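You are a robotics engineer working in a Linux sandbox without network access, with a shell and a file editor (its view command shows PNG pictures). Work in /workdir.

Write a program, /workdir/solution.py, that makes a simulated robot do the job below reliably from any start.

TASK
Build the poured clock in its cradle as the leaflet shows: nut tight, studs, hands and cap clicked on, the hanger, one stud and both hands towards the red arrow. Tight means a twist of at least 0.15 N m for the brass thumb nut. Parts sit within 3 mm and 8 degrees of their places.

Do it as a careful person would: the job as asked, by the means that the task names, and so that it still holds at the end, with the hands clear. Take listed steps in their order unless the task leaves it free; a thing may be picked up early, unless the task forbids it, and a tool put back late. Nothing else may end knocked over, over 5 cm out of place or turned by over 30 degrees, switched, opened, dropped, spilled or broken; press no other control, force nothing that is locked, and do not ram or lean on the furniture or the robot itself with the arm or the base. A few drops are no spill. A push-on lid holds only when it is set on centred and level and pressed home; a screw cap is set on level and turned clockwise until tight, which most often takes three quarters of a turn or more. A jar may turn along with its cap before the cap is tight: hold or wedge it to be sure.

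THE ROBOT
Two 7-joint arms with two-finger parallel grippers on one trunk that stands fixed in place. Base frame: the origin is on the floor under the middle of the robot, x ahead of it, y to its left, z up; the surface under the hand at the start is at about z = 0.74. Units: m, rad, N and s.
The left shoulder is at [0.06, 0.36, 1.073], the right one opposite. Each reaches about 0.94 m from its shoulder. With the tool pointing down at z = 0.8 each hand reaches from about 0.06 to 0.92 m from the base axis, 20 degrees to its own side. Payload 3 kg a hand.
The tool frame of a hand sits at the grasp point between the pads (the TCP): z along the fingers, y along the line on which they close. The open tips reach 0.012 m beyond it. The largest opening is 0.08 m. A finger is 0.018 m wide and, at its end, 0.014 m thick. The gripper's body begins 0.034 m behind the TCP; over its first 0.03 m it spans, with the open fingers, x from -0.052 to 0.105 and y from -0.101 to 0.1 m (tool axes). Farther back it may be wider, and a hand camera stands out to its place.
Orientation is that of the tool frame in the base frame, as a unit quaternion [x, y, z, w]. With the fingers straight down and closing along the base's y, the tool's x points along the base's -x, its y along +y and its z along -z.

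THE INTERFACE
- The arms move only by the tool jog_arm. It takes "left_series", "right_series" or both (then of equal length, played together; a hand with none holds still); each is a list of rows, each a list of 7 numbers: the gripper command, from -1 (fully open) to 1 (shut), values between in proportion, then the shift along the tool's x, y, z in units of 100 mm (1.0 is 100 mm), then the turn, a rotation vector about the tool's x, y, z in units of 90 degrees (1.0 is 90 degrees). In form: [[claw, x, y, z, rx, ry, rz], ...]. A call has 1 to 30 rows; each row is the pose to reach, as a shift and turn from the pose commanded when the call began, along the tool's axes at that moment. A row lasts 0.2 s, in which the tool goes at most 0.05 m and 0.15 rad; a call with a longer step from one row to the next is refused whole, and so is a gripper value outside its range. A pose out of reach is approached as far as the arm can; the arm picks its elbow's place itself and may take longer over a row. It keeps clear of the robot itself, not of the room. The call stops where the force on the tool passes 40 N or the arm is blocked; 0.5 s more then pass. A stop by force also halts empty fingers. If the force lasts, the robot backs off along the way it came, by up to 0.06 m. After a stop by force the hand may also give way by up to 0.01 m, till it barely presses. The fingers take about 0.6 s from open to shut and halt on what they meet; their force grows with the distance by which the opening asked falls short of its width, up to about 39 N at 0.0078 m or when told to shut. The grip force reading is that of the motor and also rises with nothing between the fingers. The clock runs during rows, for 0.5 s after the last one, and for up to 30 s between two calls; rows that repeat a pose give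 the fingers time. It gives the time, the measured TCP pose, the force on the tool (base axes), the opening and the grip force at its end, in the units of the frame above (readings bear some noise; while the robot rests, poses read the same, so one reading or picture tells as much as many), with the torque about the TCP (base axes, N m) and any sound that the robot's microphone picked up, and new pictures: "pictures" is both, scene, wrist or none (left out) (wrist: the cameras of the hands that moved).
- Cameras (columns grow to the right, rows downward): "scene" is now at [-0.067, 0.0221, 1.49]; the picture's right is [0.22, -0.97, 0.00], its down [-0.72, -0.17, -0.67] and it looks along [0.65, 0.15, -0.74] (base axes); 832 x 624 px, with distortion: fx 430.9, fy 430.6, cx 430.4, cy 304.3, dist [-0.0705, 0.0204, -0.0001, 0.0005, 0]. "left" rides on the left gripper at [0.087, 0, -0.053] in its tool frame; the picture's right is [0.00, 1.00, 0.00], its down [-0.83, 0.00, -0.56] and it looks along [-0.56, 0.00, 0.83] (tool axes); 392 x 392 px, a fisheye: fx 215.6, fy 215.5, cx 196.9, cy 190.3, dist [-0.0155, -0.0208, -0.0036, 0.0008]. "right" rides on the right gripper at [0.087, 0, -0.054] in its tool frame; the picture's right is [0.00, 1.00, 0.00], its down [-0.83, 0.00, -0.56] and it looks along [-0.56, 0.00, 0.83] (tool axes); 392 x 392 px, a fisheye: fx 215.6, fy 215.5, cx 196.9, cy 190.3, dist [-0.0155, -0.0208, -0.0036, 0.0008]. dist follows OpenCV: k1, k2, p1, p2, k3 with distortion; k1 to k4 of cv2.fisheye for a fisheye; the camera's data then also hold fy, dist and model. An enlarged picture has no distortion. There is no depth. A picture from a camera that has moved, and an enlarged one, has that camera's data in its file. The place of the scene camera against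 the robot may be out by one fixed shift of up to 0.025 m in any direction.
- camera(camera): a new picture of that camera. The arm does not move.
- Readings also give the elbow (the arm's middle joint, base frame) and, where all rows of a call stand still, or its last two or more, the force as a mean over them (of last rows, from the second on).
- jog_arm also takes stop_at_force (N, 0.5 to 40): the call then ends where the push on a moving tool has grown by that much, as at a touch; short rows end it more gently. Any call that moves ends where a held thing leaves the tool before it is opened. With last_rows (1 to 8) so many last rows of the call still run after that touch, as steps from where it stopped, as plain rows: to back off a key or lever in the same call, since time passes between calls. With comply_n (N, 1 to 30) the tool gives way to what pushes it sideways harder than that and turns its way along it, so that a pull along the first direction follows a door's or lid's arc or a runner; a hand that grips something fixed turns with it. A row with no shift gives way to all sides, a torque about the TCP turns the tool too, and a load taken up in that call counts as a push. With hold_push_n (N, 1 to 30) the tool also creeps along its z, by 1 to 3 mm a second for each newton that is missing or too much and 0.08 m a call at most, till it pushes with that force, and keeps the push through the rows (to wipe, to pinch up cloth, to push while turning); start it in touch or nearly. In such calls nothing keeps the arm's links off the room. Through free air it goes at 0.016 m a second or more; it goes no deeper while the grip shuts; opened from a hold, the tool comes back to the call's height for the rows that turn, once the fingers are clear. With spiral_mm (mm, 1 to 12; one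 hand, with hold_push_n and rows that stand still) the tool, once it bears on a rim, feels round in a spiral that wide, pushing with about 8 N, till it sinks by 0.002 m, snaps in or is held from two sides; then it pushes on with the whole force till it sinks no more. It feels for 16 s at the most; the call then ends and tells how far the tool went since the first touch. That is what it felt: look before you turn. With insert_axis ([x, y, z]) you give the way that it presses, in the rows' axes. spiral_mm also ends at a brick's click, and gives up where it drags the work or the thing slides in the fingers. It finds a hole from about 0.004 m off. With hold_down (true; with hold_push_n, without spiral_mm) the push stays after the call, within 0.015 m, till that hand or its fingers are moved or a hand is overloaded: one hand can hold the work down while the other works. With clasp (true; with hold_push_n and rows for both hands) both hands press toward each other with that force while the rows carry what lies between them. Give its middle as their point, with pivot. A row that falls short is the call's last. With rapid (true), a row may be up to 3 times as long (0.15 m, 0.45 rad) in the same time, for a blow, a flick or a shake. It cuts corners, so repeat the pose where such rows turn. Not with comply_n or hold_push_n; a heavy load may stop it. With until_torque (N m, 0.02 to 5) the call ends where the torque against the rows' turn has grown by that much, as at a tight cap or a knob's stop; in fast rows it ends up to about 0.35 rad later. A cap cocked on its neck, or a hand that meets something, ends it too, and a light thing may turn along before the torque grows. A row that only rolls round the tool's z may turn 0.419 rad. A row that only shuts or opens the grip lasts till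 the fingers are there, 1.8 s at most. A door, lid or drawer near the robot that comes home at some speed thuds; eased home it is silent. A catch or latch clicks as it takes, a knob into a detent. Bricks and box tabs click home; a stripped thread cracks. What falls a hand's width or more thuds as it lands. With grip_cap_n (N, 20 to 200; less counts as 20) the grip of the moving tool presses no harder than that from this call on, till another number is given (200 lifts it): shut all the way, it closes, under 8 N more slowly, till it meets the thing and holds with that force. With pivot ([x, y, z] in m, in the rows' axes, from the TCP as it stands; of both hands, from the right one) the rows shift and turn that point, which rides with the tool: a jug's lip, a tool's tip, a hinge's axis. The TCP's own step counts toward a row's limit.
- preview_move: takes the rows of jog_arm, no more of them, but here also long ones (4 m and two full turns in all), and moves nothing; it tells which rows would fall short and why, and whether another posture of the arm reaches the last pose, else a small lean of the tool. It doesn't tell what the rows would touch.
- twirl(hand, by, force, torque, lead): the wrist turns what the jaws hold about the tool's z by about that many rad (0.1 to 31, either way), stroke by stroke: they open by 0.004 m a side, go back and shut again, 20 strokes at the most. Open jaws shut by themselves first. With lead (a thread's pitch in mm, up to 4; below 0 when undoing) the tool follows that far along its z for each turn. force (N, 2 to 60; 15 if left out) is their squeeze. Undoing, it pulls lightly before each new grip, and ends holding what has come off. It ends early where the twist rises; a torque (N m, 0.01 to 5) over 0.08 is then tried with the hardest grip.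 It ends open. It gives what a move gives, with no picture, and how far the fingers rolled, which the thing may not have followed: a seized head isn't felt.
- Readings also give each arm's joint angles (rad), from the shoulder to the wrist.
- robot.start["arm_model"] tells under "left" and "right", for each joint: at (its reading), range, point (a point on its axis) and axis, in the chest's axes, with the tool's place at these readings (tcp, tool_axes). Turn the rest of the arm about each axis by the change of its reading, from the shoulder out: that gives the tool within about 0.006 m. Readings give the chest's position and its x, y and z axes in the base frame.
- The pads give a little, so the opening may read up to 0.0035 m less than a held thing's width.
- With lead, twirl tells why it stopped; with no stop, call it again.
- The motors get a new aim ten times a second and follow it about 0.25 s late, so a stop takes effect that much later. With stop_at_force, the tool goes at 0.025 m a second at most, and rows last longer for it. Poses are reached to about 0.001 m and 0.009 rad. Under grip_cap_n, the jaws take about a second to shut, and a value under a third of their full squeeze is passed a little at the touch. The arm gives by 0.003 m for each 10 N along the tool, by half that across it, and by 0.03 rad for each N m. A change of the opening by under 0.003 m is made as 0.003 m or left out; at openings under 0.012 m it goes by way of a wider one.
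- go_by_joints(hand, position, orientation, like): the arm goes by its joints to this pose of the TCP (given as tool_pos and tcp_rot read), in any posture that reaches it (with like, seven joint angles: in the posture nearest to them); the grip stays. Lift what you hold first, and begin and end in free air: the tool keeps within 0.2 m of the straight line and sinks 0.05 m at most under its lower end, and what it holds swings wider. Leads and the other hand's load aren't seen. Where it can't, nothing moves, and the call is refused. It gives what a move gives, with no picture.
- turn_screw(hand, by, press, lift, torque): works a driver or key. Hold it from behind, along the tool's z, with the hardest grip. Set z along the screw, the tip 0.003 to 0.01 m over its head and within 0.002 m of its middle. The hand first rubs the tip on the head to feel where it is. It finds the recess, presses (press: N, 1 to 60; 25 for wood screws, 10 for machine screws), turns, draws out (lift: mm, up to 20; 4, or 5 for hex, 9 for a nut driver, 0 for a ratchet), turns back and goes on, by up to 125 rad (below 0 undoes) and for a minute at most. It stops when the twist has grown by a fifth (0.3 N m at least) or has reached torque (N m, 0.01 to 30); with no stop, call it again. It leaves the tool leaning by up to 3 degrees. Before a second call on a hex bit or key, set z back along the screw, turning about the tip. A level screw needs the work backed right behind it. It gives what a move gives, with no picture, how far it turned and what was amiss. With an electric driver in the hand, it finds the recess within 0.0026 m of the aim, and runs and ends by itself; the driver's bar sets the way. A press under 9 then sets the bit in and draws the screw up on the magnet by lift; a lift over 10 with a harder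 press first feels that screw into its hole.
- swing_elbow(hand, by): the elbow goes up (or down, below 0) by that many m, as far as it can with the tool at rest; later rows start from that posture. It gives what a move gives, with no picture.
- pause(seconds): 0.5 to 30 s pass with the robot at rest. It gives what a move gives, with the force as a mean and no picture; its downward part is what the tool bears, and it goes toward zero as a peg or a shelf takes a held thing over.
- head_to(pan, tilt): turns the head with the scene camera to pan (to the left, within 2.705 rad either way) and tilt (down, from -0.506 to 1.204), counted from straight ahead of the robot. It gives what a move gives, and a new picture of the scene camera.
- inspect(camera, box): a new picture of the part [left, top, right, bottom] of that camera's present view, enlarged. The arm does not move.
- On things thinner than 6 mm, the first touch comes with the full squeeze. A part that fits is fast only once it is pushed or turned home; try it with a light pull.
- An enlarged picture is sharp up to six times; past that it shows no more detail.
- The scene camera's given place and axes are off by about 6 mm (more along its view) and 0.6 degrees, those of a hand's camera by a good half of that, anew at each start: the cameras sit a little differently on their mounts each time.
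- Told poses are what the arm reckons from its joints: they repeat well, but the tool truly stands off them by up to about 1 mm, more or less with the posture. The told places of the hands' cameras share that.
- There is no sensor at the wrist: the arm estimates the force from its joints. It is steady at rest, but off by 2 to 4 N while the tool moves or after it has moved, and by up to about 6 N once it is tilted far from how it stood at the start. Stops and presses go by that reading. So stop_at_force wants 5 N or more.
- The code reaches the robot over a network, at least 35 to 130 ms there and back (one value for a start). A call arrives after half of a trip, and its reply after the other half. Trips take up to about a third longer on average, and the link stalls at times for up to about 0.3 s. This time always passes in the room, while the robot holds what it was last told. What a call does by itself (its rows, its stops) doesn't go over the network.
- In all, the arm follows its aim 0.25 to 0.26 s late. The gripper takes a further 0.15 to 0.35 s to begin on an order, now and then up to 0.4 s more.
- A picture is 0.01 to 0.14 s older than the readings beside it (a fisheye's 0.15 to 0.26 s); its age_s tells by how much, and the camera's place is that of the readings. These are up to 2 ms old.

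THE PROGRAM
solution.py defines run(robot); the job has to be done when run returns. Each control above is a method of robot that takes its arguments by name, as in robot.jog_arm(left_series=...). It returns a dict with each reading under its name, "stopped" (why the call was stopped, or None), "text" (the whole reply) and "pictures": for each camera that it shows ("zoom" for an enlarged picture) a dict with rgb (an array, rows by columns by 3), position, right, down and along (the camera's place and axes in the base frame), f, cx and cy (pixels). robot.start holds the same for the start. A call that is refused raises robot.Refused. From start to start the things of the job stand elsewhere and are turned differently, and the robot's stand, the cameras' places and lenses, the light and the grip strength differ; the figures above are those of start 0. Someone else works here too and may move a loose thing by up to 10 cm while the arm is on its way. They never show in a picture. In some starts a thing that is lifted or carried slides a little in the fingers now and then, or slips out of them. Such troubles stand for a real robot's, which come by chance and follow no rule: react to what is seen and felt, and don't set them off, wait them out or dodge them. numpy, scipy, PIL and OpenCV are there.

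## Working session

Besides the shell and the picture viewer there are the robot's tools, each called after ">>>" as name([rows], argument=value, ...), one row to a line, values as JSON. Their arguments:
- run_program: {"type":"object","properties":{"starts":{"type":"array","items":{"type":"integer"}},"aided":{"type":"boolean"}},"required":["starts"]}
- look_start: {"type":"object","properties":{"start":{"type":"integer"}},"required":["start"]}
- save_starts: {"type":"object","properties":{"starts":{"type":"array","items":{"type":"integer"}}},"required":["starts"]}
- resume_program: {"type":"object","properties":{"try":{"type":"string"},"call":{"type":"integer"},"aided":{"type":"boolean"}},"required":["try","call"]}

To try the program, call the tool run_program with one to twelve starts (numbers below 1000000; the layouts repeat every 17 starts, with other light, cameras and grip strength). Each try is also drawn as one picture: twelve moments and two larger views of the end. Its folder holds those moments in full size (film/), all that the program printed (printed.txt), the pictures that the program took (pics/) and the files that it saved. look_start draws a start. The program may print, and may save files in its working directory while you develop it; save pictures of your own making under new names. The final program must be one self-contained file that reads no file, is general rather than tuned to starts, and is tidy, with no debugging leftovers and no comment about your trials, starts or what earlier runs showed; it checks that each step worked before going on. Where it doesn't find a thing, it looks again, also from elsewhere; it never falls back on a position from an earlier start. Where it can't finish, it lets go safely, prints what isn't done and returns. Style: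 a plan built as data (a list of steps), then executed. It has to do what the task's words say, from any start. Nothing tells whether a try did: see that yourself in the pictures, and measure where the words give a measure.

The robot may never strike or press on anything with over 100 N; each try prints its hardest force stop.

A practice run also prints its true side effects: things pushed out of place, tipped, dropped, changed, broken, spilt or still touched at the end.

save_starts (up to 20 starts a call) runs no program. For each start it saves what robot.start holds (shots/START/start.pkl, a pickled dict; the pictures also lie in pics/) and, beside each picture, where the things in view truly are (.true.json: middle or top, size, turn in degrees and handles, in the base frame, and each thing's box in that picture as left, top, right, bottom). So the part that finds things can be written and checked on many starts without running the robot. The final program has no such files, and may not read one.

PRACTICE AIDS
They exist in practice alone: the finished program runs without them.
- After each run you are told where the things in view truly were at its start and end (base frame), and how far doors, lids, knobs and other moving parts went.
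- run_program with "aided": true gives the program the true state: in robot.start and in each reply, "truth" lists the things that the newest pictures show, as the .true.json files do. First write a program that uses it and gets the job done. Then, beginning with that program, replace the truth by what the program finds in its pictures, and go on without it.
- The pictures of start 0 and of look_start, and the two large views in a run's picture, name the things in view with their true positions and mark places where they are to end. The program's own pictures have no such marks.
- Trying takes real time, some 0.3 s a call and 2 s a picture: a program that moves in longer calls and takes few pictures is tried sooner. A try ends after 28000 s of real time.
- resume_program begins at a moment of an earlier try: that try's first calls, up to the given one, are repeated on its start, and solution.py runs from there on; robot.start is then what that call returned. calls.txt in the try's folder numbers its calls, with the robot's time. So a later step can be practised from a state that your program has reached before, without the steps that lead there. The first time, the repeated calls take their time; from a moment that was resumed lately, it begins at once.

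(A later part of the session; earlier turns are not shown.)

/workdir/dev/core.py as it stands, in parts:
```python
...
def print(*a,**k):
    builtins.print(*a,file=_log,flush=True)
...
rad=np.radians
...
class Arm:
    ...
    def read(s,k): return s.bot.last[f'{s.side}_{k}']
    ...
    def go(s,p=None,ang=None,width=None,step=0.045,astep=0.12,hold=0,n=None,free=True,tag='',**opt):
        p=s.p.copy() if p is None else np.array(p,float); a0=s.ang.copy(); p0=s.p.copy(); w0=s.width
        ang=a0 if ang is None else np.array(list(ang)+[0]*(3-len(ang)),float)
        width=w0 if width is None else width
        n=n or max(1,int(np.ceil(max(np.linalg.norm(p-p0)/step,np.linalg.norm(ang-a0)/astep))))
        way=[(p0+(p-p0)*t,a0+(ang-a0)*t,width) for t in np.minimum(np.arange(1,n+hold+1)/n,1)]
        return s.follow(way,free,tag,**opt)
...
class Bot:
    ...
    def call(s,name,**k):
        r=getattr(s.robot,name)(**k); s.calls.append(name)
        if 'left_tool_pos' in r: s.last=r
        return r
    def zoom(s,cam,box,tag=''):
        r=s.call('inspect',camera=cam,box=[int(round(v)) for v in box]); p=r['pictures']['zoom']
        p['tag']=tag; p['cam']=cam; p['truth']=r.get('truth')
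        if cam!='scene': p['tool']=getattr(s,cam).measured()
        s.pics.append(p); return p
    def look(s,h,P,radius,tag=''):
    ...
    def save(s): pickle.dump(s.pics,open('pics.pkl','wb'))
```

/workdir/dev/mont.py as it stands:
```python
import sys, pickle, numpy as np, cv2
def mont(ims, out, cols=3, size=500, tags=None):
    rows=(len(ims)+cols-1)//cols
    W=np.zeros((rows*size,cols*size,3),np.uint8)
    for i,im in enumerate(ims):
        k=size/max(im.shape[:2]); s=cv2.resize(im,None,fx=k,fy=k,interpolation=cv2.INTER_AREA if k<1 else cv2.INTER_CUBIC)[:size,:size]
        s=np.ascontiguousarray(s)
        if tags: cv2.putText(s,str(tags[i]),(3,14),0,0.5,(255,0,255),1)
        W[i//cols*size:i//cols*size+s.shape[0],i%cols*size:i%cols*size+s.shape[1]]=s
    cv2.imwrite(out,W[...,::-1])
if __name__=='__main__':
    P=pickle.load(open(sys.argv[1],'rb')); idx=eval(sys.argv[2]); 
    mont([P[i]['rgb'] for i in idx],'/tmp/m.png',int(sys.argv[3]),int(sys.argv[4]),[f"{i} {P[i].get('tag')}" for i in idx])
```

```bash
cd /workdir/dev; W=1200 ./lg
```

```text
1 r [0.708 0.0112 0.8401] e [0. 0.2 0.1] a [-0.1 -0.2 1.6] F [1.1, -0.1, 0.5] w 0.0695 0.0
2 r [0.7081 0.0117 0.8205] e [0.1 0.7 0.5] a [-0.1 0.3 2.1] F [0.7, -0.3, 0.9] w 0.0695 0.1
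over [([0.7, 0.037, 0.794], 0, 104.0), ([0.709, 0.04, 0.789], 0, -91.0), ([0.709, 0.039, 0.796], 0, 52.0), ([0.708, -0.031, 0.795], 0, 102.0)]
4 r [0.7079 0.0116 0.8165] e [-0.1 0.6 0.5] a [-0.1 0.3 1.9] F [-0.4, 1.1, 2.4] w 0.0695 0.0
5 push r [0.708 0.0116 0.816 ] e [0.2 0.7 1.5] a [0.1 0. 1.5] F [-1.3, 0.9, 5.1] w 0.0695 0.0
done [([0.7, 0.037, 0.794], 0, 104.0), ([0.709, 0.04, 0.789], 0, -91.0), ([0.709, 0.039, 0.797], 0, 52.0), ([0.708, -0.031, 0.795], 1, 103.0)]
[-0.3, -0.03, 0.02] None
7 push r [0.708 0.0113 0.8159] e [0.4 0.5 2.9] a [0.1 0. 1.5] F [-1.1, 2.1, 6.4] w 0.0695 0.0
done [([0.7, 0.037, 0.794], 0, 104.0), ([0.709, 0.04, 0.789], 0, -91.0), ([0.709, 0.039, 0.797], 0, 52.0), ([0.708, -0.031, 0.795], 1, 103.0)]
[-0.33, -0.03, 0.02] None
9 push r [0.7079 0.0112 0.8157] e [0.5 0.5 4.2] a [0.2 0.2 1.4] F [0.1, 1.3, 7.7] w 0.0695 0.1
done [([0.7, 0.037, 0.794], 0, 104.0), ([0.709, 0.04, 0.789], 0, -91.0), ([0.709, 0.039, 0.797], 0, 52.0), ([0.708, -0.031, 0.795], 1, 103.0)]
[-0.39, -0.06, 0.06] None
11 push r [0.7082 0.0112 0.8154] e [1. 0.6 5.4] a [0.2 0.2 1.1] F [0.1, 0.8, 9.5] w 0.0695 0.2
done [([0.7, 0.037, 0.795], 1, 104.0), ([0.709, 0.04, 0.79], 1, -91.0), ([0.709, 0.039, 0.798], 1, 52.0), ([0.708, -0.031, 0.795], 1, 103.0)]
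[-0.44, 0.05, 0.01] None
13 push r [0.7083 0.0112 0.8151] e [1.3 0.7 6.6] a [0.1 0.2 1. ] F [-1.2, 0.6, 12.7] w 0.0695 0.0
done [([0.701, 0.037, 0.796], 2, 104.0), ([0.709, 0.04, 0.791], 2, -91.0), ([0.709, 0.039, 0.798], 2, 52.0), ([0.708, -0.031, 0.794], 1, 103.0)]
[-0.57, 0.08, -0.02] None
15 push r [0.7084 0.0113 0.8151] e [1.6 0.9 8.1] a [-0. 0.2 1. ] F [-2.0, 0.3, 14.4] w 0.0697 0.0
done [([0.701, 0.037, 0.795], 2, 104.0), ([0.709, 0.04, 0.791], 2, -91.0), ([0.709, 0.039, 0.798], 2, 52.0), ([0.708, -0.031, 0.794], 1, 103.0)]
[-0.62, 0.09, -0.05] None
17 push r [0.7084 0.0112 0.815 ] e [1.8 0.9 9.5] a [0.1 0.3 1. ] F [-0.4, 0.7, 15.5] w 0.0695 0.0
done [([0.701, 0.037, 0.795], 2, 104.0), ([0.709, 0.04, 0.791], 2, -91.0), ([0.709, 0.039, 0.798], 2, 52.0), ([0.708, -0.031, 0.794], 1, 103.0)]
[-0.65, 0.07, -0.02] None
19 push r [0.7084 0.0113 0.8149] e [ 2. 1.1 10.9] a [0.1 0.3 0.9] F [-1.4, 0.4, 18.6] w 0.0695 0.1
done [([0.701, 0.037, 0.795], 2, 104.0), ([0.709, 0.04, 0.79], 2, -91.0), ([0.709, 0.039, 0.798], 2, 52.0), ([0.708, -0.031, 0.794], 1, 103.0)]
[-0.76, 0.09, -0.01] None
21 push r [0.7083 0.0115 0.8148] e [ 2.1 1.4 12.3] a [-0. 0.5 0.8] F [-2.1, -0.1, 20.5] w 0.0697 0.0
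done [([0.701, 0.037, 0.795], 2, 104.0), ([0.709, 0.04, 0.79], 2, -91.0), ([0.709, 0.039, 0.798], 2, 52.0), ([0.708, -0.031, 0.794], 1, 103.0)]
[-0.81, 0.12, -0.03] None
23 push r [0.7084 0.0116 0.8148] e [ 2.4 1.6 13.8] a [-0. 0.3 0.7] F [-3.0, -0.3, 21.9] w 0.0697 0.1
done [([0.701, 0.037, 0.795], 1, 104.0), ([0.709, 0.04, 0.79], 1, -91.0), ([0.709, 0.039, 0.798], 1, 52.0), ([0.708, -0.031, 0.794], 1, 103.0)]
[-0.87, 0.13, -0.05] None
25 push r [0.7085 0.0117 0.8147] e [ 2.7 1.8 15.2] a [-0.1 0.6 0.6] F [-1.9, -0.2, 24.8] w 0.0697 0.5
done [([0.701, 0.037, 0.795], 1, 104.0), ([0.709, 0.04, 0.79], 1, -91.0), ([0.71, 0.039, 0.798], 1, 52.0), ([0.708, -0.031, 0.794], 0, 103.0)]
[-0.95, 0.1, -0.08] None
27 push r [0.7085 0.0116 0.8147] e [ 2.9 1.8 16.7] a [-0.1 0.6 0.7] F [-2.0, 1.1, 26.2] w 0.0697 0.4
done [([0.701, 0.037, 0.795], 1, 104.0), ([0.709, 0.04, 0.79], 1, -91.0), ([0.71, 0.039, 0.798], 1, 52.0), ([0.708, -0.031, 0.794], 1, 103.0)]
[-0.96, 0.12, -0.08] None
29 push r [0.7085 0.0117 0.8144] e [ 3.1 2. 17.9] a [-0.1 0.7 0.6] F [-2.6, 1.6, 29.2] w 0.0697 0.2 heard: snap
done [([0.701, 0.037, 0.794], 1, 104.0), ([0.709, 0.04, 0.789], 1, -91.0), ([0.71, 0.039, 0.797], 1, 52.0), ([0.708, -0.031, 0.794], 1, 103.0)]
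[-1.05, 0.12, -0.18] snap
31 push r [0.7085 0.0121 0.8138] e [ 3.3 2.5 18.8] a [-0.2 0.7 0.6] F [-4.0, 0.0, 31.5] w 0.0695 0.0
done [([0.701, 0.037, 0.794], 1, 104.0), ([0.709, 0.04, 0.789], 1, -91.0), ([0.71, 0.039, 0.797], 1, 52.0), ([0.708, -0.031, 0.794], 1, 103.0)]
[-1.06, 0.18, -0.15] None
33 push r [0.7085 0.0122 0.8138] e [ 3.5 2.7 20.3] a [-0.2 0.7 0.6] F [-4.8, -0.5, 33.2] w 0.0695 0.1
done [([0.701, 0.037, 0.794], 1, 104.0), ([0.709, 0.04, 0.789], 1, -91.0), ([0.71, 0.039, 0.797], 1, 52.0), ([0.708, -0.031, 0.794], 0, 103.0)]
[-1.08, 0.18, -0.14] None
35 push r [0.7085 0.0122 0.8138] e [ 3.7 2.8 21.8] a [-0.1 0.8 0.5] F [-2.8, -0.4, 34.4] w 0.0695 0.1
done [([0.701, 0.037, 0.794], 0, 104.0), ([0.709, 0.04, 0.789], 0, -91.0), ([0.71, 0.039, 0.797], 0, 52.0), ([0.708, -0.031, 0.794], 0, 103.0)]
[-1.11, 0.16, -0.09] None
37 push r [0.7085 0.0123 0.8137] e [ 3.9 3. 23.2] a [-0.1 0.9 0.3] F [-4.1, -0.9, 37.3] w 0.0695 0.1
done [([0.701, 0.037, 0.794], 0, 104.0), ([0.709, 0.04, 0.789], 0, -91.0), ([0.71, 0.039, 0.797], 0, 52.0), ([0.708, -0.031, 0.794], 0, 103.0)]
[-1.21, 0.18, -0.09] None
39 push r [0.7085 0.0124 0.8137] e [ 4.1 3.2 24.7] a [-0.1 0.9 0.3] F [-4.9, -1.5, 39.1] w 0.0695 0.0
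done [([0.701, 0.037, 0.794], 0, 104.0), ([0.709, 0.04, 0.789], 0, -91.0), ([0.71, 0.039, 0.797], 0, 52.0), ([0.708, -0.031, 0.794], 0, 103.0)]
[-1.22, 0.2, -0.08] None
41 push r [0.7094 0.0123 0.8137] e [ 5.2 3.2 26.2] a [-0.2 0.8 0.1] F [-2.3, 1.5, 4.8] w 0.0695 0.1  stopped in row 2 (right hand): the force on the tool passed its limit at 42 N (the readings are from after the stop); the commanded pose is now the measured one
done [([0.701, 0.037, 0.794], 0, 104.0), ([0.709, 0.04, 0.789], 0, -91.0), ([0.71, 0.039, 0.796], 0, 52.0), ([0.708, -0.031, 0.794], 0, 103.0)]
[-0.31, -0.06, -0.02] None
43 r [0.7092 0.0118 0.8524] e [-0.2 -0.5 -1.3] a [-0.1 0.9 0.3] F [0.3, 0.0, -2.6] w 0.0695 0.0 
done [([0.701, 0.037, 0.794], 0, 104.0), ([0.709, 0.04, 0.789], 0, -91.0), ([0.71, 0.039, 0.796], 0, 52.0), ([0.708, -0.031, 0.794], 0, 103.0)]
```

```bash
cd /workdir/dev
python3 - <<'EOF'
import json,numpy as np
for s in range(17):
    T={}
    for c in ('scene','left','right'):
        for t in json.load(open(f'/workdir/shots/{s}/pics/000_{c}.true.json'))['things']:
            T[(t['name'],tuple(t['centre']))]=t
    T=list(T.values())
    g=lambda n:[t for t in T if n in t['name']]
    c=g('cradle')[0]; h=np.radians(c['yaw']+90); n=np.array(c['centre'][:2])-0.015*np.array([np.cos(h),np.sin(h)])
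    l=g('leaflet')[0]
    print(s,'nest',n.round(3),'hc',int(c['yaw']+90),'dL %.3f dR %.3f'%(np.hypot(*(n-[.06,.36])),np.hypot(*(n-[.06,-.36]))),'leaf',l['centre'][:2],l['yaw'],'gap %.3f'%(l['centre'][0]-n[0]), 'hb',g('hand board')[0]['centre'][:2],g('hand board')[0]['yaw'],'fb',g('face board')[0]['centre'][:2])
    print('     ',' '.join(f"{t['name'].split()[-1][:4]}({t['centre'][0]:.2f},{t['centre'][1]:.2f},{t['centre'][2]-0.74:.3f}{'' if not t['tilt'] else ' T%d'%t['tilt']})" for t in T if any(k in t['name'] for k in ('stud','nut','cap','movem','e hand','w hand','poured'))))
EOF
```

```text
Traceback (most recent call last):
  File "<stdin>", line 10, in <module>
IndexError: list index out of range
```

```bash
cd /workdir/dev; python3 - <<'EOF'
import cv2,numpy as np
from mont import mont
ims=[cv2.imread(f'/workdir/shots/{s}/pics/000_scene.png')[60:480,130:760,::-1] for s in range(1,17)]
W=np.vstack([np.hstack([cv2.resize(i,(420,280),interpolation=cv2.INTER_AREA) for i in ims[k*4:k*4+4]]) for k in range(4)])
cv2.imwrite('/tmp/m.png',W[...,::-1])
EOF
```

```text
(no output)
```

View /tmp/m.png

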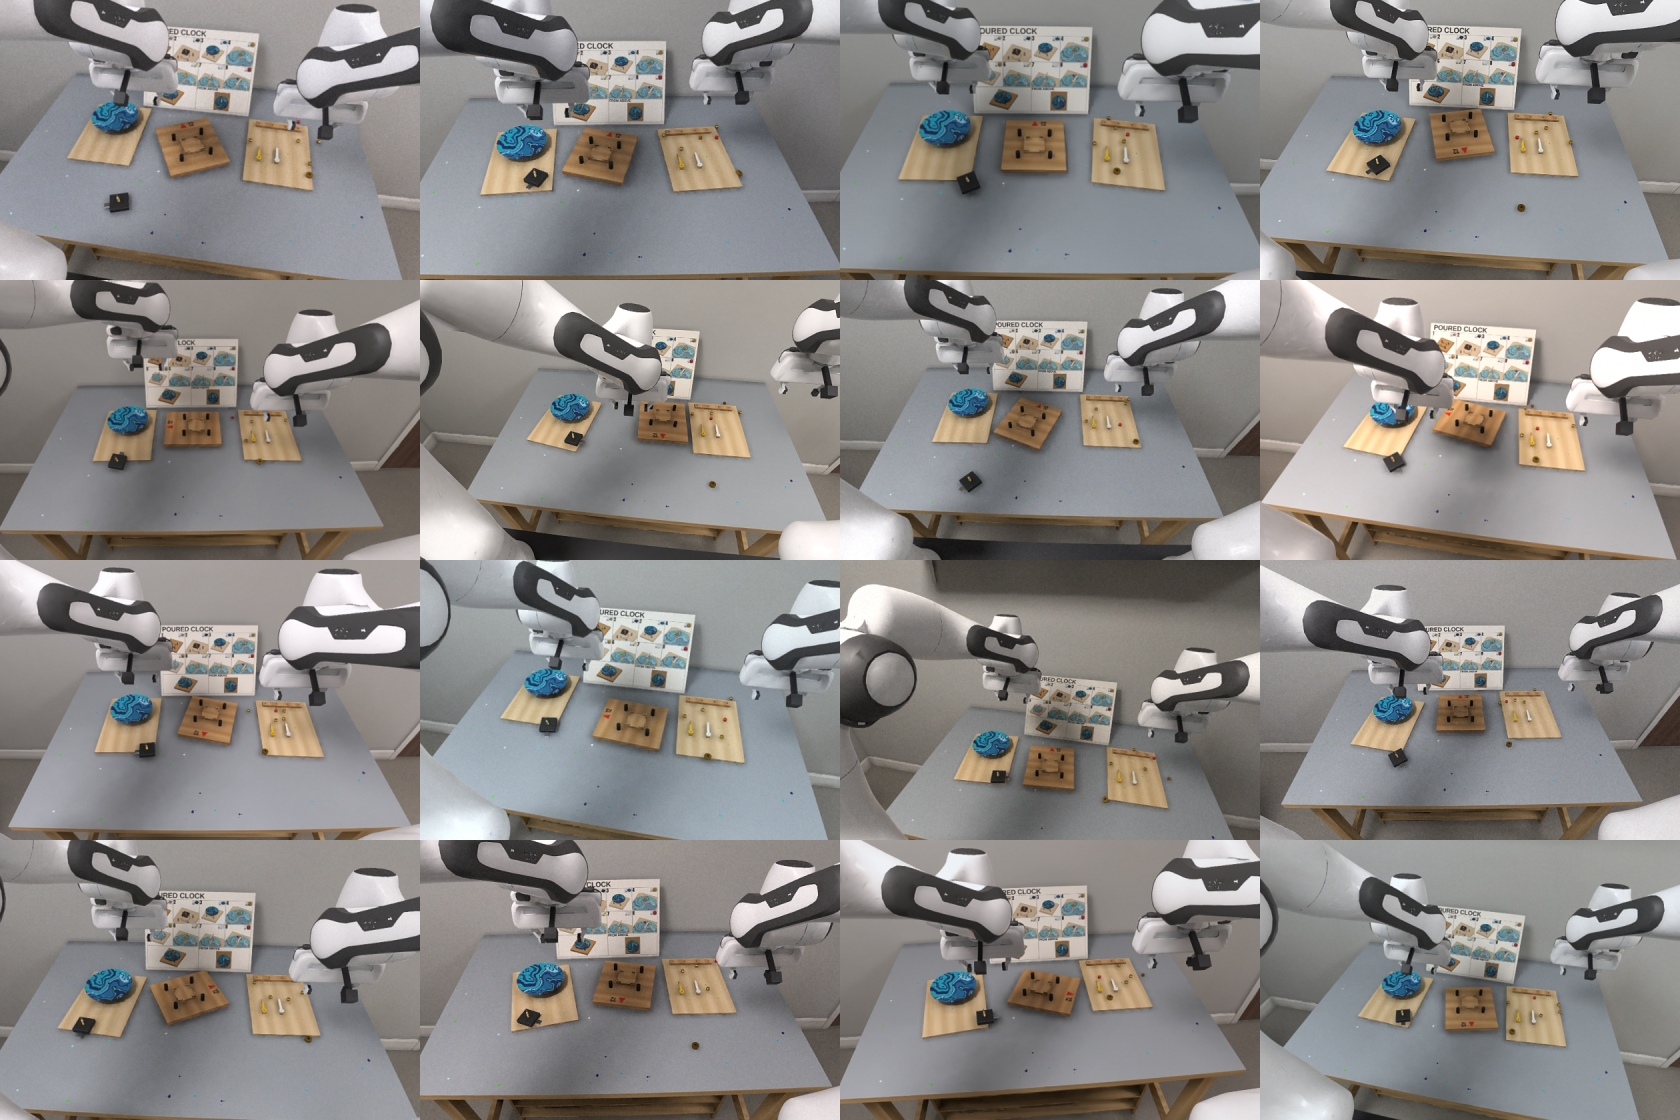

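```bash
cd /workdir/dev; cat > e13.py <<'EOF'
def run(robot):
    b=Bot(robot); L,R=b.left,b.right; s=robot.start
    try:
        L.go([0.33,0.62,1.0],[rad(20)]); R.go([0.33,-0.62,1.0],[rad(-20)])
        r=b.call('head_to',pan=0.0,tilt=0.80); p=r['pictures']['scene']; p['tag']='scene'; p['truth']=r.get('truth'); b.pics.append(p); b.scene=p
        print({k:v for k,v in p.items() if k not in('rgb','truth')})
        for c in ([0.65,0.33,0.74],[0.68,-0.28,0.74]):
            b.look('scene',np.array(c),0.36,'tile')
        for A in (L,R):
            A.go(width=0.06)
            p=b.zoom(A.side,[96,170,296,370],'fingers'); p['w']=A.read('grip_width'); print({k:v for k,v in p.items() if k not in('rgb','truth')})
    finally:
        b.save(); pickle.dump({k:v for k,v in s.items()},open('start.pkl','wb'))
EOF
cat core.py e13.py > ../solution.py
```

```text
(no output)
```

>>> run_program(starts=[0,11], aided=true)

```text
start 0: the program ran to its end; ended at 11 s after 9 calls; force stops 0; side effects: none; picture: runs/024_start0/film.png
truly, at the start (base frame, m): clock cradle middle [0.697, 0.156, 0.763], turned 82.0 degrees; black clock movement middle [0.519, 0.473, 0.773], turned 141.0 degrees; poured clock face middle [0.715, 0.483, 0.782], turned -91.0 degrees; brass thumb nut middle [0.518, -0.181, 0.749], turned -162.0 degrees; brass hour stud middle [0.682, -0.274, 0.747], turned 53.0 degrees; brass hour stud middle [0.643, -0.219, 0.756], turned 173.0 degrees; brass hour stud middle [0.749, -0.214, 0.756], turned 124.0 degrees; brass hour stud middle [0.65, -0.114, 0.756], turned -118.0 degrees; short yellow hand middle [0.64, -0.085, 0.759], turned -90.0 degrees; long white hand middle [0.649, -0.145, 0.759], turned -90.0 degrees; red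 centre cap middle [0.696, -0.203, 0.753], turned -131.0 degrees; clock face board middle [0.665, 0.485, 0.759], turned -91.0 degrees; clock hand board middle [0.678, -0.15, 0.749], turned -90.0 degrees
truly, at the end (base frame, m): clock cradle middle [0.697, 0.156, 0.763], turned 82.0 degrees; black clock movement middle [0.519, 0.473, 0.773], turned 141.0 degrees; poured clock face middle [0.715, 0.483, 0.782], turned -91.0 degrees; brass thumb nut middle [0.518, -0.181, 0.749], turned -162.0 degrees; brass hour stud middle [0.682, -0.274, 0.747], turned 53.0 degrees; brass hour stud middle [0.643, -0.219, 0.756], turned 173.0 degrees; brass hour stud middle [0.749, -0.214, 0.756], turned 124.0 degrees; brass hour stud middle [0.65, -0.114, 0.756], turned -118.0 degrees; short yellow hand middle [0.64, -0.085, 0.759], turned -90.0 degrees; long white hand middle [0.649, -0.145, 0.759], turned -90.0 degrees; red centre cap middle [0.696, -0.203, 0.753], turned -131.0 degrees; clock face board middle [0.665, 0.485, 0.759], turned -91.0 degrees

start 11: the program ran to its end; ended at 12 s after 9 calls; force stops 0; side effects: none; picture: runs/024_start11/film.png
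truly, at the start (base frame, m): clock cradle middle [0.649, 0.102, 0.763], turned -85.0 degrees; black clock movement middle [0.545, 0.289, 0.773], turned -170.0 degrees; poured clock face middle [0.709, 0.389, 0.782], turned -84.0 degrees; brass thumb nut middle [0.524, -0.13, 0.749], turned 75.0 degrees; brass hour stud middle [0.71, -0.155, 0.756], turned 13.0 degrees; brass hour stud middle [0.822, -0.264, 0.756], turned -55.0 degrees; brass hour stud middle [0.679, -0.396, 0.746], turned -4.0 degrees; brass hour stud middle [0.705, -0.298, 0.756], turned -17.0 degrees; short yellow hand middle [0.64, -0.185, 0.759], turned -90.0 degrees; long white hand middle [0.649, -0.245, 0.759], turned -90.0 degrees; red centre cap middle [0.787, -0.351, 0.753], turned 172.0 degrees; clock hand board middle [0.678, -0.25, 0.749], turned -90.0 degrees; clock face board middle [0.659, 0.384, 0.759], turned -84.0 degrees; clock leaflet middle [0.942, 0.06, 0.873], turned -90.0 degrees
truly, at the end (base frame, m): clock cradle middle [0.649, 0.102, 0.763], turned -85.0 degrees; black clock movement middle [0.545, 0.289, 0.773], turned -170.0 degrees; poured clock face middle [0.709, 0.389, 0.782], turned -84.0 degrees; brass thumb nut middle [0.524, -0.13, 0.749], turned 75.0 degrees; brass hour stud middle [0.71, -0.155, 0.756], turned 13.0 degrees; brass hour stud middle [0.822, -0.264, 0.756], turned -55.0 degrees; brass hour stud middle [0.679, -0.396, 0.746], turned -4.0 degrees; brass hour stud middle [0.705, -0.298, 0.756], turned -17.0 degrees; short yellow hand middle [0.64, -0.185, 0.759], turned -90.0 degrees; long white hand middle [0.649, -0.245, 0.759], turned -90.0 degrees; red centre cap middle [0.787, -0.351, 0.753], turned 172.0 degrees
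```

```bash
cd /workdir/dev; W=700 ./lg ../runs/024_start0; python3 - <<'EOF'
import pickle
from mont import mont
P=pickle.load(open('../runs/024_start0/pics.pkl','rb'))+pickle.load(open('../runs/024_start11/pics.pkl','rb'))
mont([P[i]['rgb'] for i in (0,1,2,5,6,7)],'/tmp/m.png',3,560)
mont([P[i]['rgb'] for i in (3,4,8,9)],'/tmp/m2.png',4,392)
EOF
```

```text
1 l [0.3315 0.6192 0.9994] e [ 1.5 -0.8 -0.6] a [19.9 -0. -0.2] F [2.3, -0.8, 2.3] w 0.0801 0.1
2 r [ 0.3294 -0.62 1. ] e [-0.6 0. 0. ] a [-19.7 0.3 0.1] F [-0.1, 0.1, -1.1] w 0.0801 0.0
{'position': array([-0.0618, 0.0001, 1.4938]), 'right': array([ 0.001, -1. , 0. ]), 'down': array([-0.7164, -0.0007, -0.6976]), 'along': array([ 0.6976, 0.0007, -0.7164]), 'f': 430.9, 'cx': 430.4, 'cy': 304.3, 'fy': 430.6, 'dist': array([-0.0705, 0.0204, -0.0001, 0.0005, 0. ]), 'model': 'radial', 'age_s': 0.045, 'tag': 'scene'}
6 l [0.3303 0.6197 0.9995] e [-0.5 0.1 -0.2] a [19.9 0.1 -0.2] F [1.0, 0.9, 0.2] w 0.0601 0.1
{'position': array([0.2488, 0.5889, 1.0526]), 'right': array([-0.3402, 0.9404, -0.0037]), 'down': array([0.7771, 0.2834, 0.5619]), 'along': array([ 0.5294, 0.1883, -0.8272]), 'f': 263.4, 'cx': 198.2, 'cy': 32.6, 'age_s': 0.236, 'tag': 'fingers', 'cam': 'left', 'tool': (array([0.3303, 0.6197, 0.9995]), array([[-0.9401, -0.3408, 0.0027],
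 [-0.3408, 0.9401, -0.0036],
 [-0.0013, -0.0043, -1. ]])), 'w': 0.0601}
8 r [ 0.3296 -0.62 1. ] e [-0.1 0. 0. ] a [-20.2 -0.2 -0.3] F [-0.2, -0.4, -1.1] w 0.0601 0.0
{'position': array([ 0.2493, -0.5896, 1.0533]), 'right': array([ 0.3468, 0.9379, -0.006 ]), 'down': array([ 0.7794, -0.2847, 0.5581]), 'along': array([ 0.5217, -0.1982, -0.8298]), 'f': 263.4, 'cx': 198.2, 'cy': 32.6, 'age_s': 0.164, 'tag': 'fingers', 'cam': 'right', 'tool': (array([ 0.3296, -0.62 , 1. ]), array([[-0.9387, 0.3448, -0.0046],
 [ 0.3448, 0.9387, -0.0032],
 [ 0.0032, -0.0046, -1. ]])), 'w': 0.0601}
```

View /tmp/m.png

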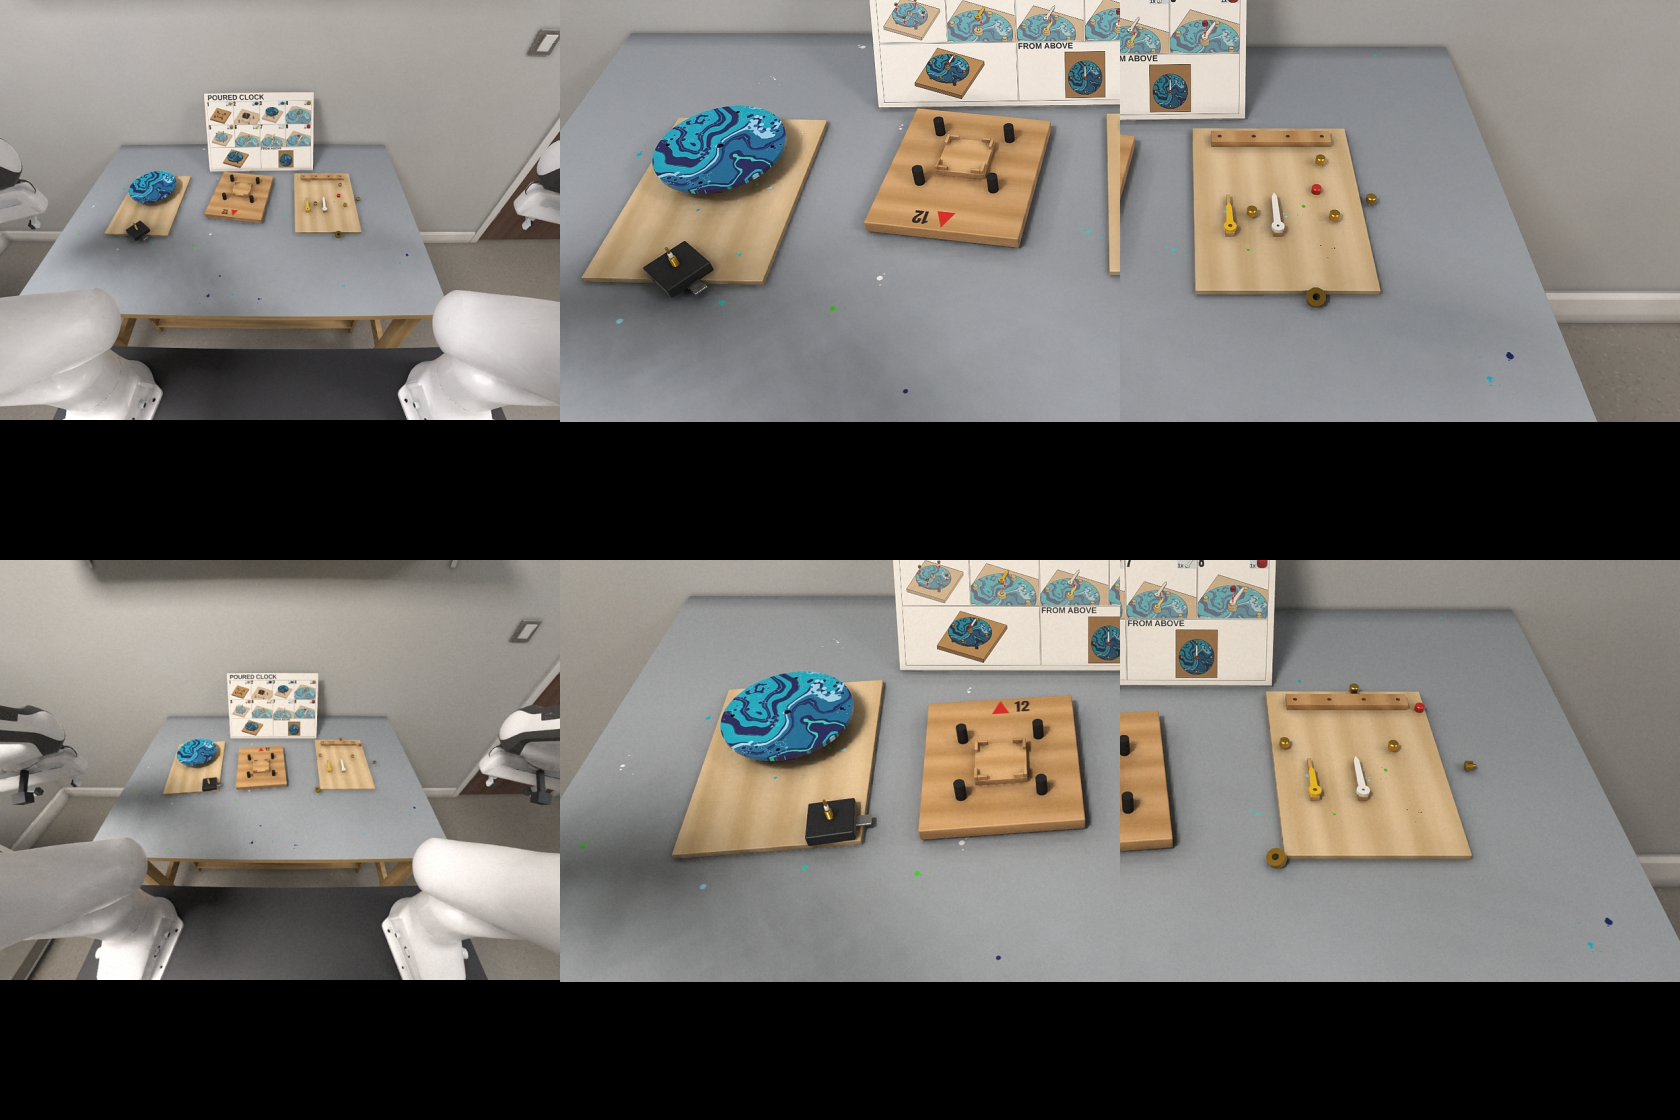

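View /tmp/m2.png

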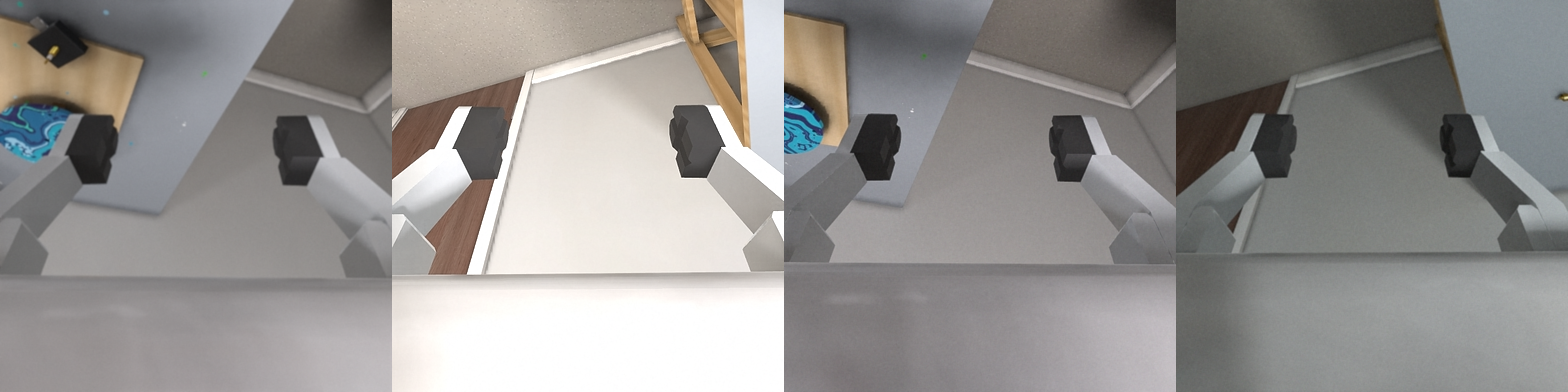

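```bash
mkdir -p /workdir/src; cd /workdir/dev
python3 - <<'EOF'
import json,numpy as np,pickle
s=pickle.load(open('/workdir/shots/4/start.pkl','rb'))
for k,v in s['arm_model']['right'].items(): print(k,v)
print([k for k in s])
for s in range(17):
    T={}
    for c in ('scene','left','right'):
        for t in json.load(open(f'/workdir/shots/{s}/pics/000_{c}.true.json'))['things']:
            T[(t['name'],tuple(t['centre']))]=t
    T=list(T.values())
    g=lambda n:([t for t in T if n in t['name']]+[dict(centre=[0,0,0],yaw=0)])[0]
    c=g('cradle'); h=np.radians(c['yaw']+90); n=np.array(c['centre'][:2])-0.015*np.array([np.cos(h),np.sin(h)])
    l=g('leaflet')
    print(s,'nest',n.round(3),'hc',int(c['yaw']+90),'dL %.3f dR %.3f'%(np.hypot(*(n-[.06,.36])),np.hypot(*(n-[.06,-.36]))),'leaf',l['centre'][:2],l['yaw'],'gap %.3f'%(l['centre'][0]-n[0]), 'hb',g('hand board')['centre'][:2],g('hand board')['yaw'],'face',g('poured')['centre'][:2],g('poured')['yaw'],[(t['name'][-4:],t['tilt']) for t in T if t['tilt']])
EOF
```

```text
at [0.10612, -0.32323, 0.1508, 2.3719, 0.05376, 1.09013, 0.22445]
range [[-2.86234, 2.86234], [-1.72788, 1.72788], [-2.86234, 2.86234], [0.10472, 3.03687], [-2.86234, 2.86234], [-0.57596, 3.12414], [-3.64774, 2.07694]]
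point [[0.06, -0.36, 0.0], [0.06, -0.36, 0.0], [-0.0398, -0.3706, 0.2996], [0.0358, -0.3501, 0.3255], [0.4039, -0.2616, 0.221], [0.4039, -0.2616, 0.221], [0.4897, -0.242, 0.114]]
axis [[0.0, 0.0, 1.0], [-0.106, 0.9944, 0.0], [-0.3159, -0.0337, 0.9482], [-0.2464, 0.968, -0.0477], [0.8644, 0.1973, -0.4624], [-0.2225, 0.9749, -0.0001], [0.0, -0.0001, -1.0]]
slides [False, False, False, False, False, False, False]
tcp [0.4897, -0.242, 0.014]
tool_axes [[-1.0, 0.0001, 0.0], [0.0001, 1.0, -0.0001], [0.0, -0.0001, -1.0]]
['stopped', 'text', 'time', 'left_tool_pos', 'left_tcp_rot', 'left_ft_force', 'left_moment', 'left_grip_width', 'left_grip_force', 'left_joint angles', 'left_elbow', 'right_tool_pos', 'right_tcp_rot', 'right_ft_force', 'right_moment', 'right_grip_width', 'right_grip_force', 'right_joint angles', 'right_elbow', 'chest position', 'chest axes', 'head pan, tilt', 'pictures', 'arm_model']
0 nest [0.712 0.154] hc 172 dL 0.684 dR 0.830 leaf [0, 0] 0 gap -0.712 hb [0.678, -0.15] -90.0 face [0.715, 0.483] -91.0 [(' nut', 26)]
1 nest [0.632 0.147] hc 26 dL 0.610 dR 0.764 leaf [0, 0] 0 gap -0.632 hb [0.669, -0.148] -92.0 face [0.728, 0.45] -90.0 [('stud', 90)]
2 nest [0.71  0.074] hc -15 dL 0.710 dR 0.781 leaf [0, 0] 0 gap -0.710 hb [0.718, -0.25] -86.0 face [0.76, 0.345] -85.0 [(' nut', 31), ('stud', 180)]
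3 nest [0.663 0.   ] hc 0 dL 0.702 dR 0.702 leaf [0.947, 0.016] -89.0 gap 0.284 hb [0.662, -0.303] -98.0 face [0.728, 0.3] -90.0 [('ment', 10)]
4 nest [0.709 0.04 ] hc 194 dL 0.723 dR 0.762 leaf [0.947, 0.043] -90.0 gap 0.238 hb [0.678, -0.25] -90.0 face [0.676, 0.331] -97.0 []
5 nest [ 0.747 -0.013] hc 90 dL 0.782 dR 0.770 leaf [0.997, 0.01] -90.0 gap 0.250 hb [0.721, -0.309] -92.0 face [0.774, 0.276] -89.0 [('ment', 12), (' nut', 28)]
6 nest [ 0.701 -0.07 ] hc 180 dL 0.772 dR 0.704 leaf [0, 0] 0 gap -0.701 hb [0.678, -0.3] -90.0 face [0.7, 0.333] -100.0 []
7 nest [0.627 0.09 ] hc -24 dL 0.628 dR 0.724 leaf [0.949, 0.057] -90.0 gap 0.322 hb [0.673, -0.244] -92.0 face [0.728, 0.35] -90.0 []
8 nest [0.752 0.093] hc 76 dL 0.742 dR 0.828 leaf [0, 0] 0 gap -0.752 hb [0.72, -0.189] -89.0 face [0.745, 0.414] -96.0 [('ment', 8)]
9 nest [ 0.712 -0.057] hc 167 dL 0.774 dR 0.718 leaf [0, 0] 0 gap -0.712 hb [0.661, -0.364] -93.0 face [0.728, 0.262] -89.0 []
10 nest [0.637 0.107] hc 85 dL 0.630 dR 0.742 leaf [0.943, 0.15] -90.0 gap 0.306 hb [0.678, -0.15] -90.0 face [0.781, 0.493] -91.0 [('ment', 11)]
11 nest [0.634 0.101] hc 5 dL 0.630 dR 0.736 leaf [0.942, 0.06] -90.0 gap 0.308 hb [0.678, -0.25] -90.0 face [0.709, 0.389] -84.0 [(' nut', 25), ('stud', 90)]
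12 nest [0.713 0.   ] hc 0 dL 0.746 dR 0.746 leaf [0, 0] 0 gap -0.713 hb [0.728, -0.3] -90.0 face [0.727, 0.294] -102.0 [('ment', 8)]
13 nest [0.686 0.093] hc -64 dL 0.681 dR 0.773 leaf [0.943, 0.05] -90.0 gap 0.257 hb [0.678, -0.25] -90.0 face [0.709, 0.368] -97.0 []
14 nest [ 0.742 -0.041] hc 169 dL 0.791 dR 0.753 leaf [0, 0] 0 gap -0.742 hb [0.728, -0.3] -90.0 face [0.734, 0.273] -78.0 []
15 nest [ 0.746 -0.067] hc 250 dL 0.808 dR 0.746 leaf [0, 0] 0 gap -0.746 hb [0, 0] 0 face [0.766, 0.26] -82.0 [('stud', 180)]
16 nest [0.654 0.119] hc 193 dL 0.641 dR 0.763 leaf [0.938, 0.152] -92.0 gap 0.284 hb [0.664, -0.143] -87.0 face [0.698, 0.428] -94.0 []
```

```bash
cd /workdir/dev; python3 - <<'EOF'
import pickle
from mont import mont
P=pickle.load(open('../runs/011_start4/pics.pkl','rb'))
print([(i,p['tag'],p['cam']) for i,p in enumerate(P)])
Q=pickle.load(open('../runs/003_start0/pics.pkl','rb'))
print([(i,p.get('tag'),p.get('cam')) for i,p in enumerate(Q)])
mont([P[i]['rgb'] for i in (5,6,8,9,13,15)],'/tmp/m.png',3,460)
EOF
```

```text
[(0, 'under', 'left'), (1, 'lever', 'left'), (2, 'clamp', 'left'), (3, 'align', 'left'), (4, 'align', 'left'), (5, 'lift', 'left'), (6, 'lift', 'left'), (7, 'stand', 'scene'), (8, 'hover', 'scene'), (9, 'hover', 'left'), (10, 'onpin', 'scene'), (11, 'lower', 'left'), (12, 'lower', 'left'), (13, 'lower', 'left'), (14, 'lower', 'left'), (15, 'end', 'scene')]
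[(0, 'mv1', 'left'), (1, 'mv2', 'left'), (2, 'mv3', 'left'), (3, 'mv4', 'left'), (4, 'fc1', 'left'), (5, 'fc2', 'left'), (6, 'cr1', 'left'), (7, 'cr2', 'left'), (8, 'cr3', 'left'), (9, 'cr4', 'left'), (10, 'nut1', 'right'), (11, 'nut2', 'right'), (12, 'nut3', 'right'), (13, 'stud1', 'right'), (14, 'stud2', 'right'), (15, 'stud3', 'right'), (16, 'yellow1', 'right'), (17, 'yellow2', 'right'), (18, 'yellow3', 'right'), (19, 'white1', 'right'), (20, 'white2', 'right'), (21, 'white3', 'right'), (22, 'cap1', 'right'), (23, 'cap2', 'right'), (24, 'cap3', 'right')]
```

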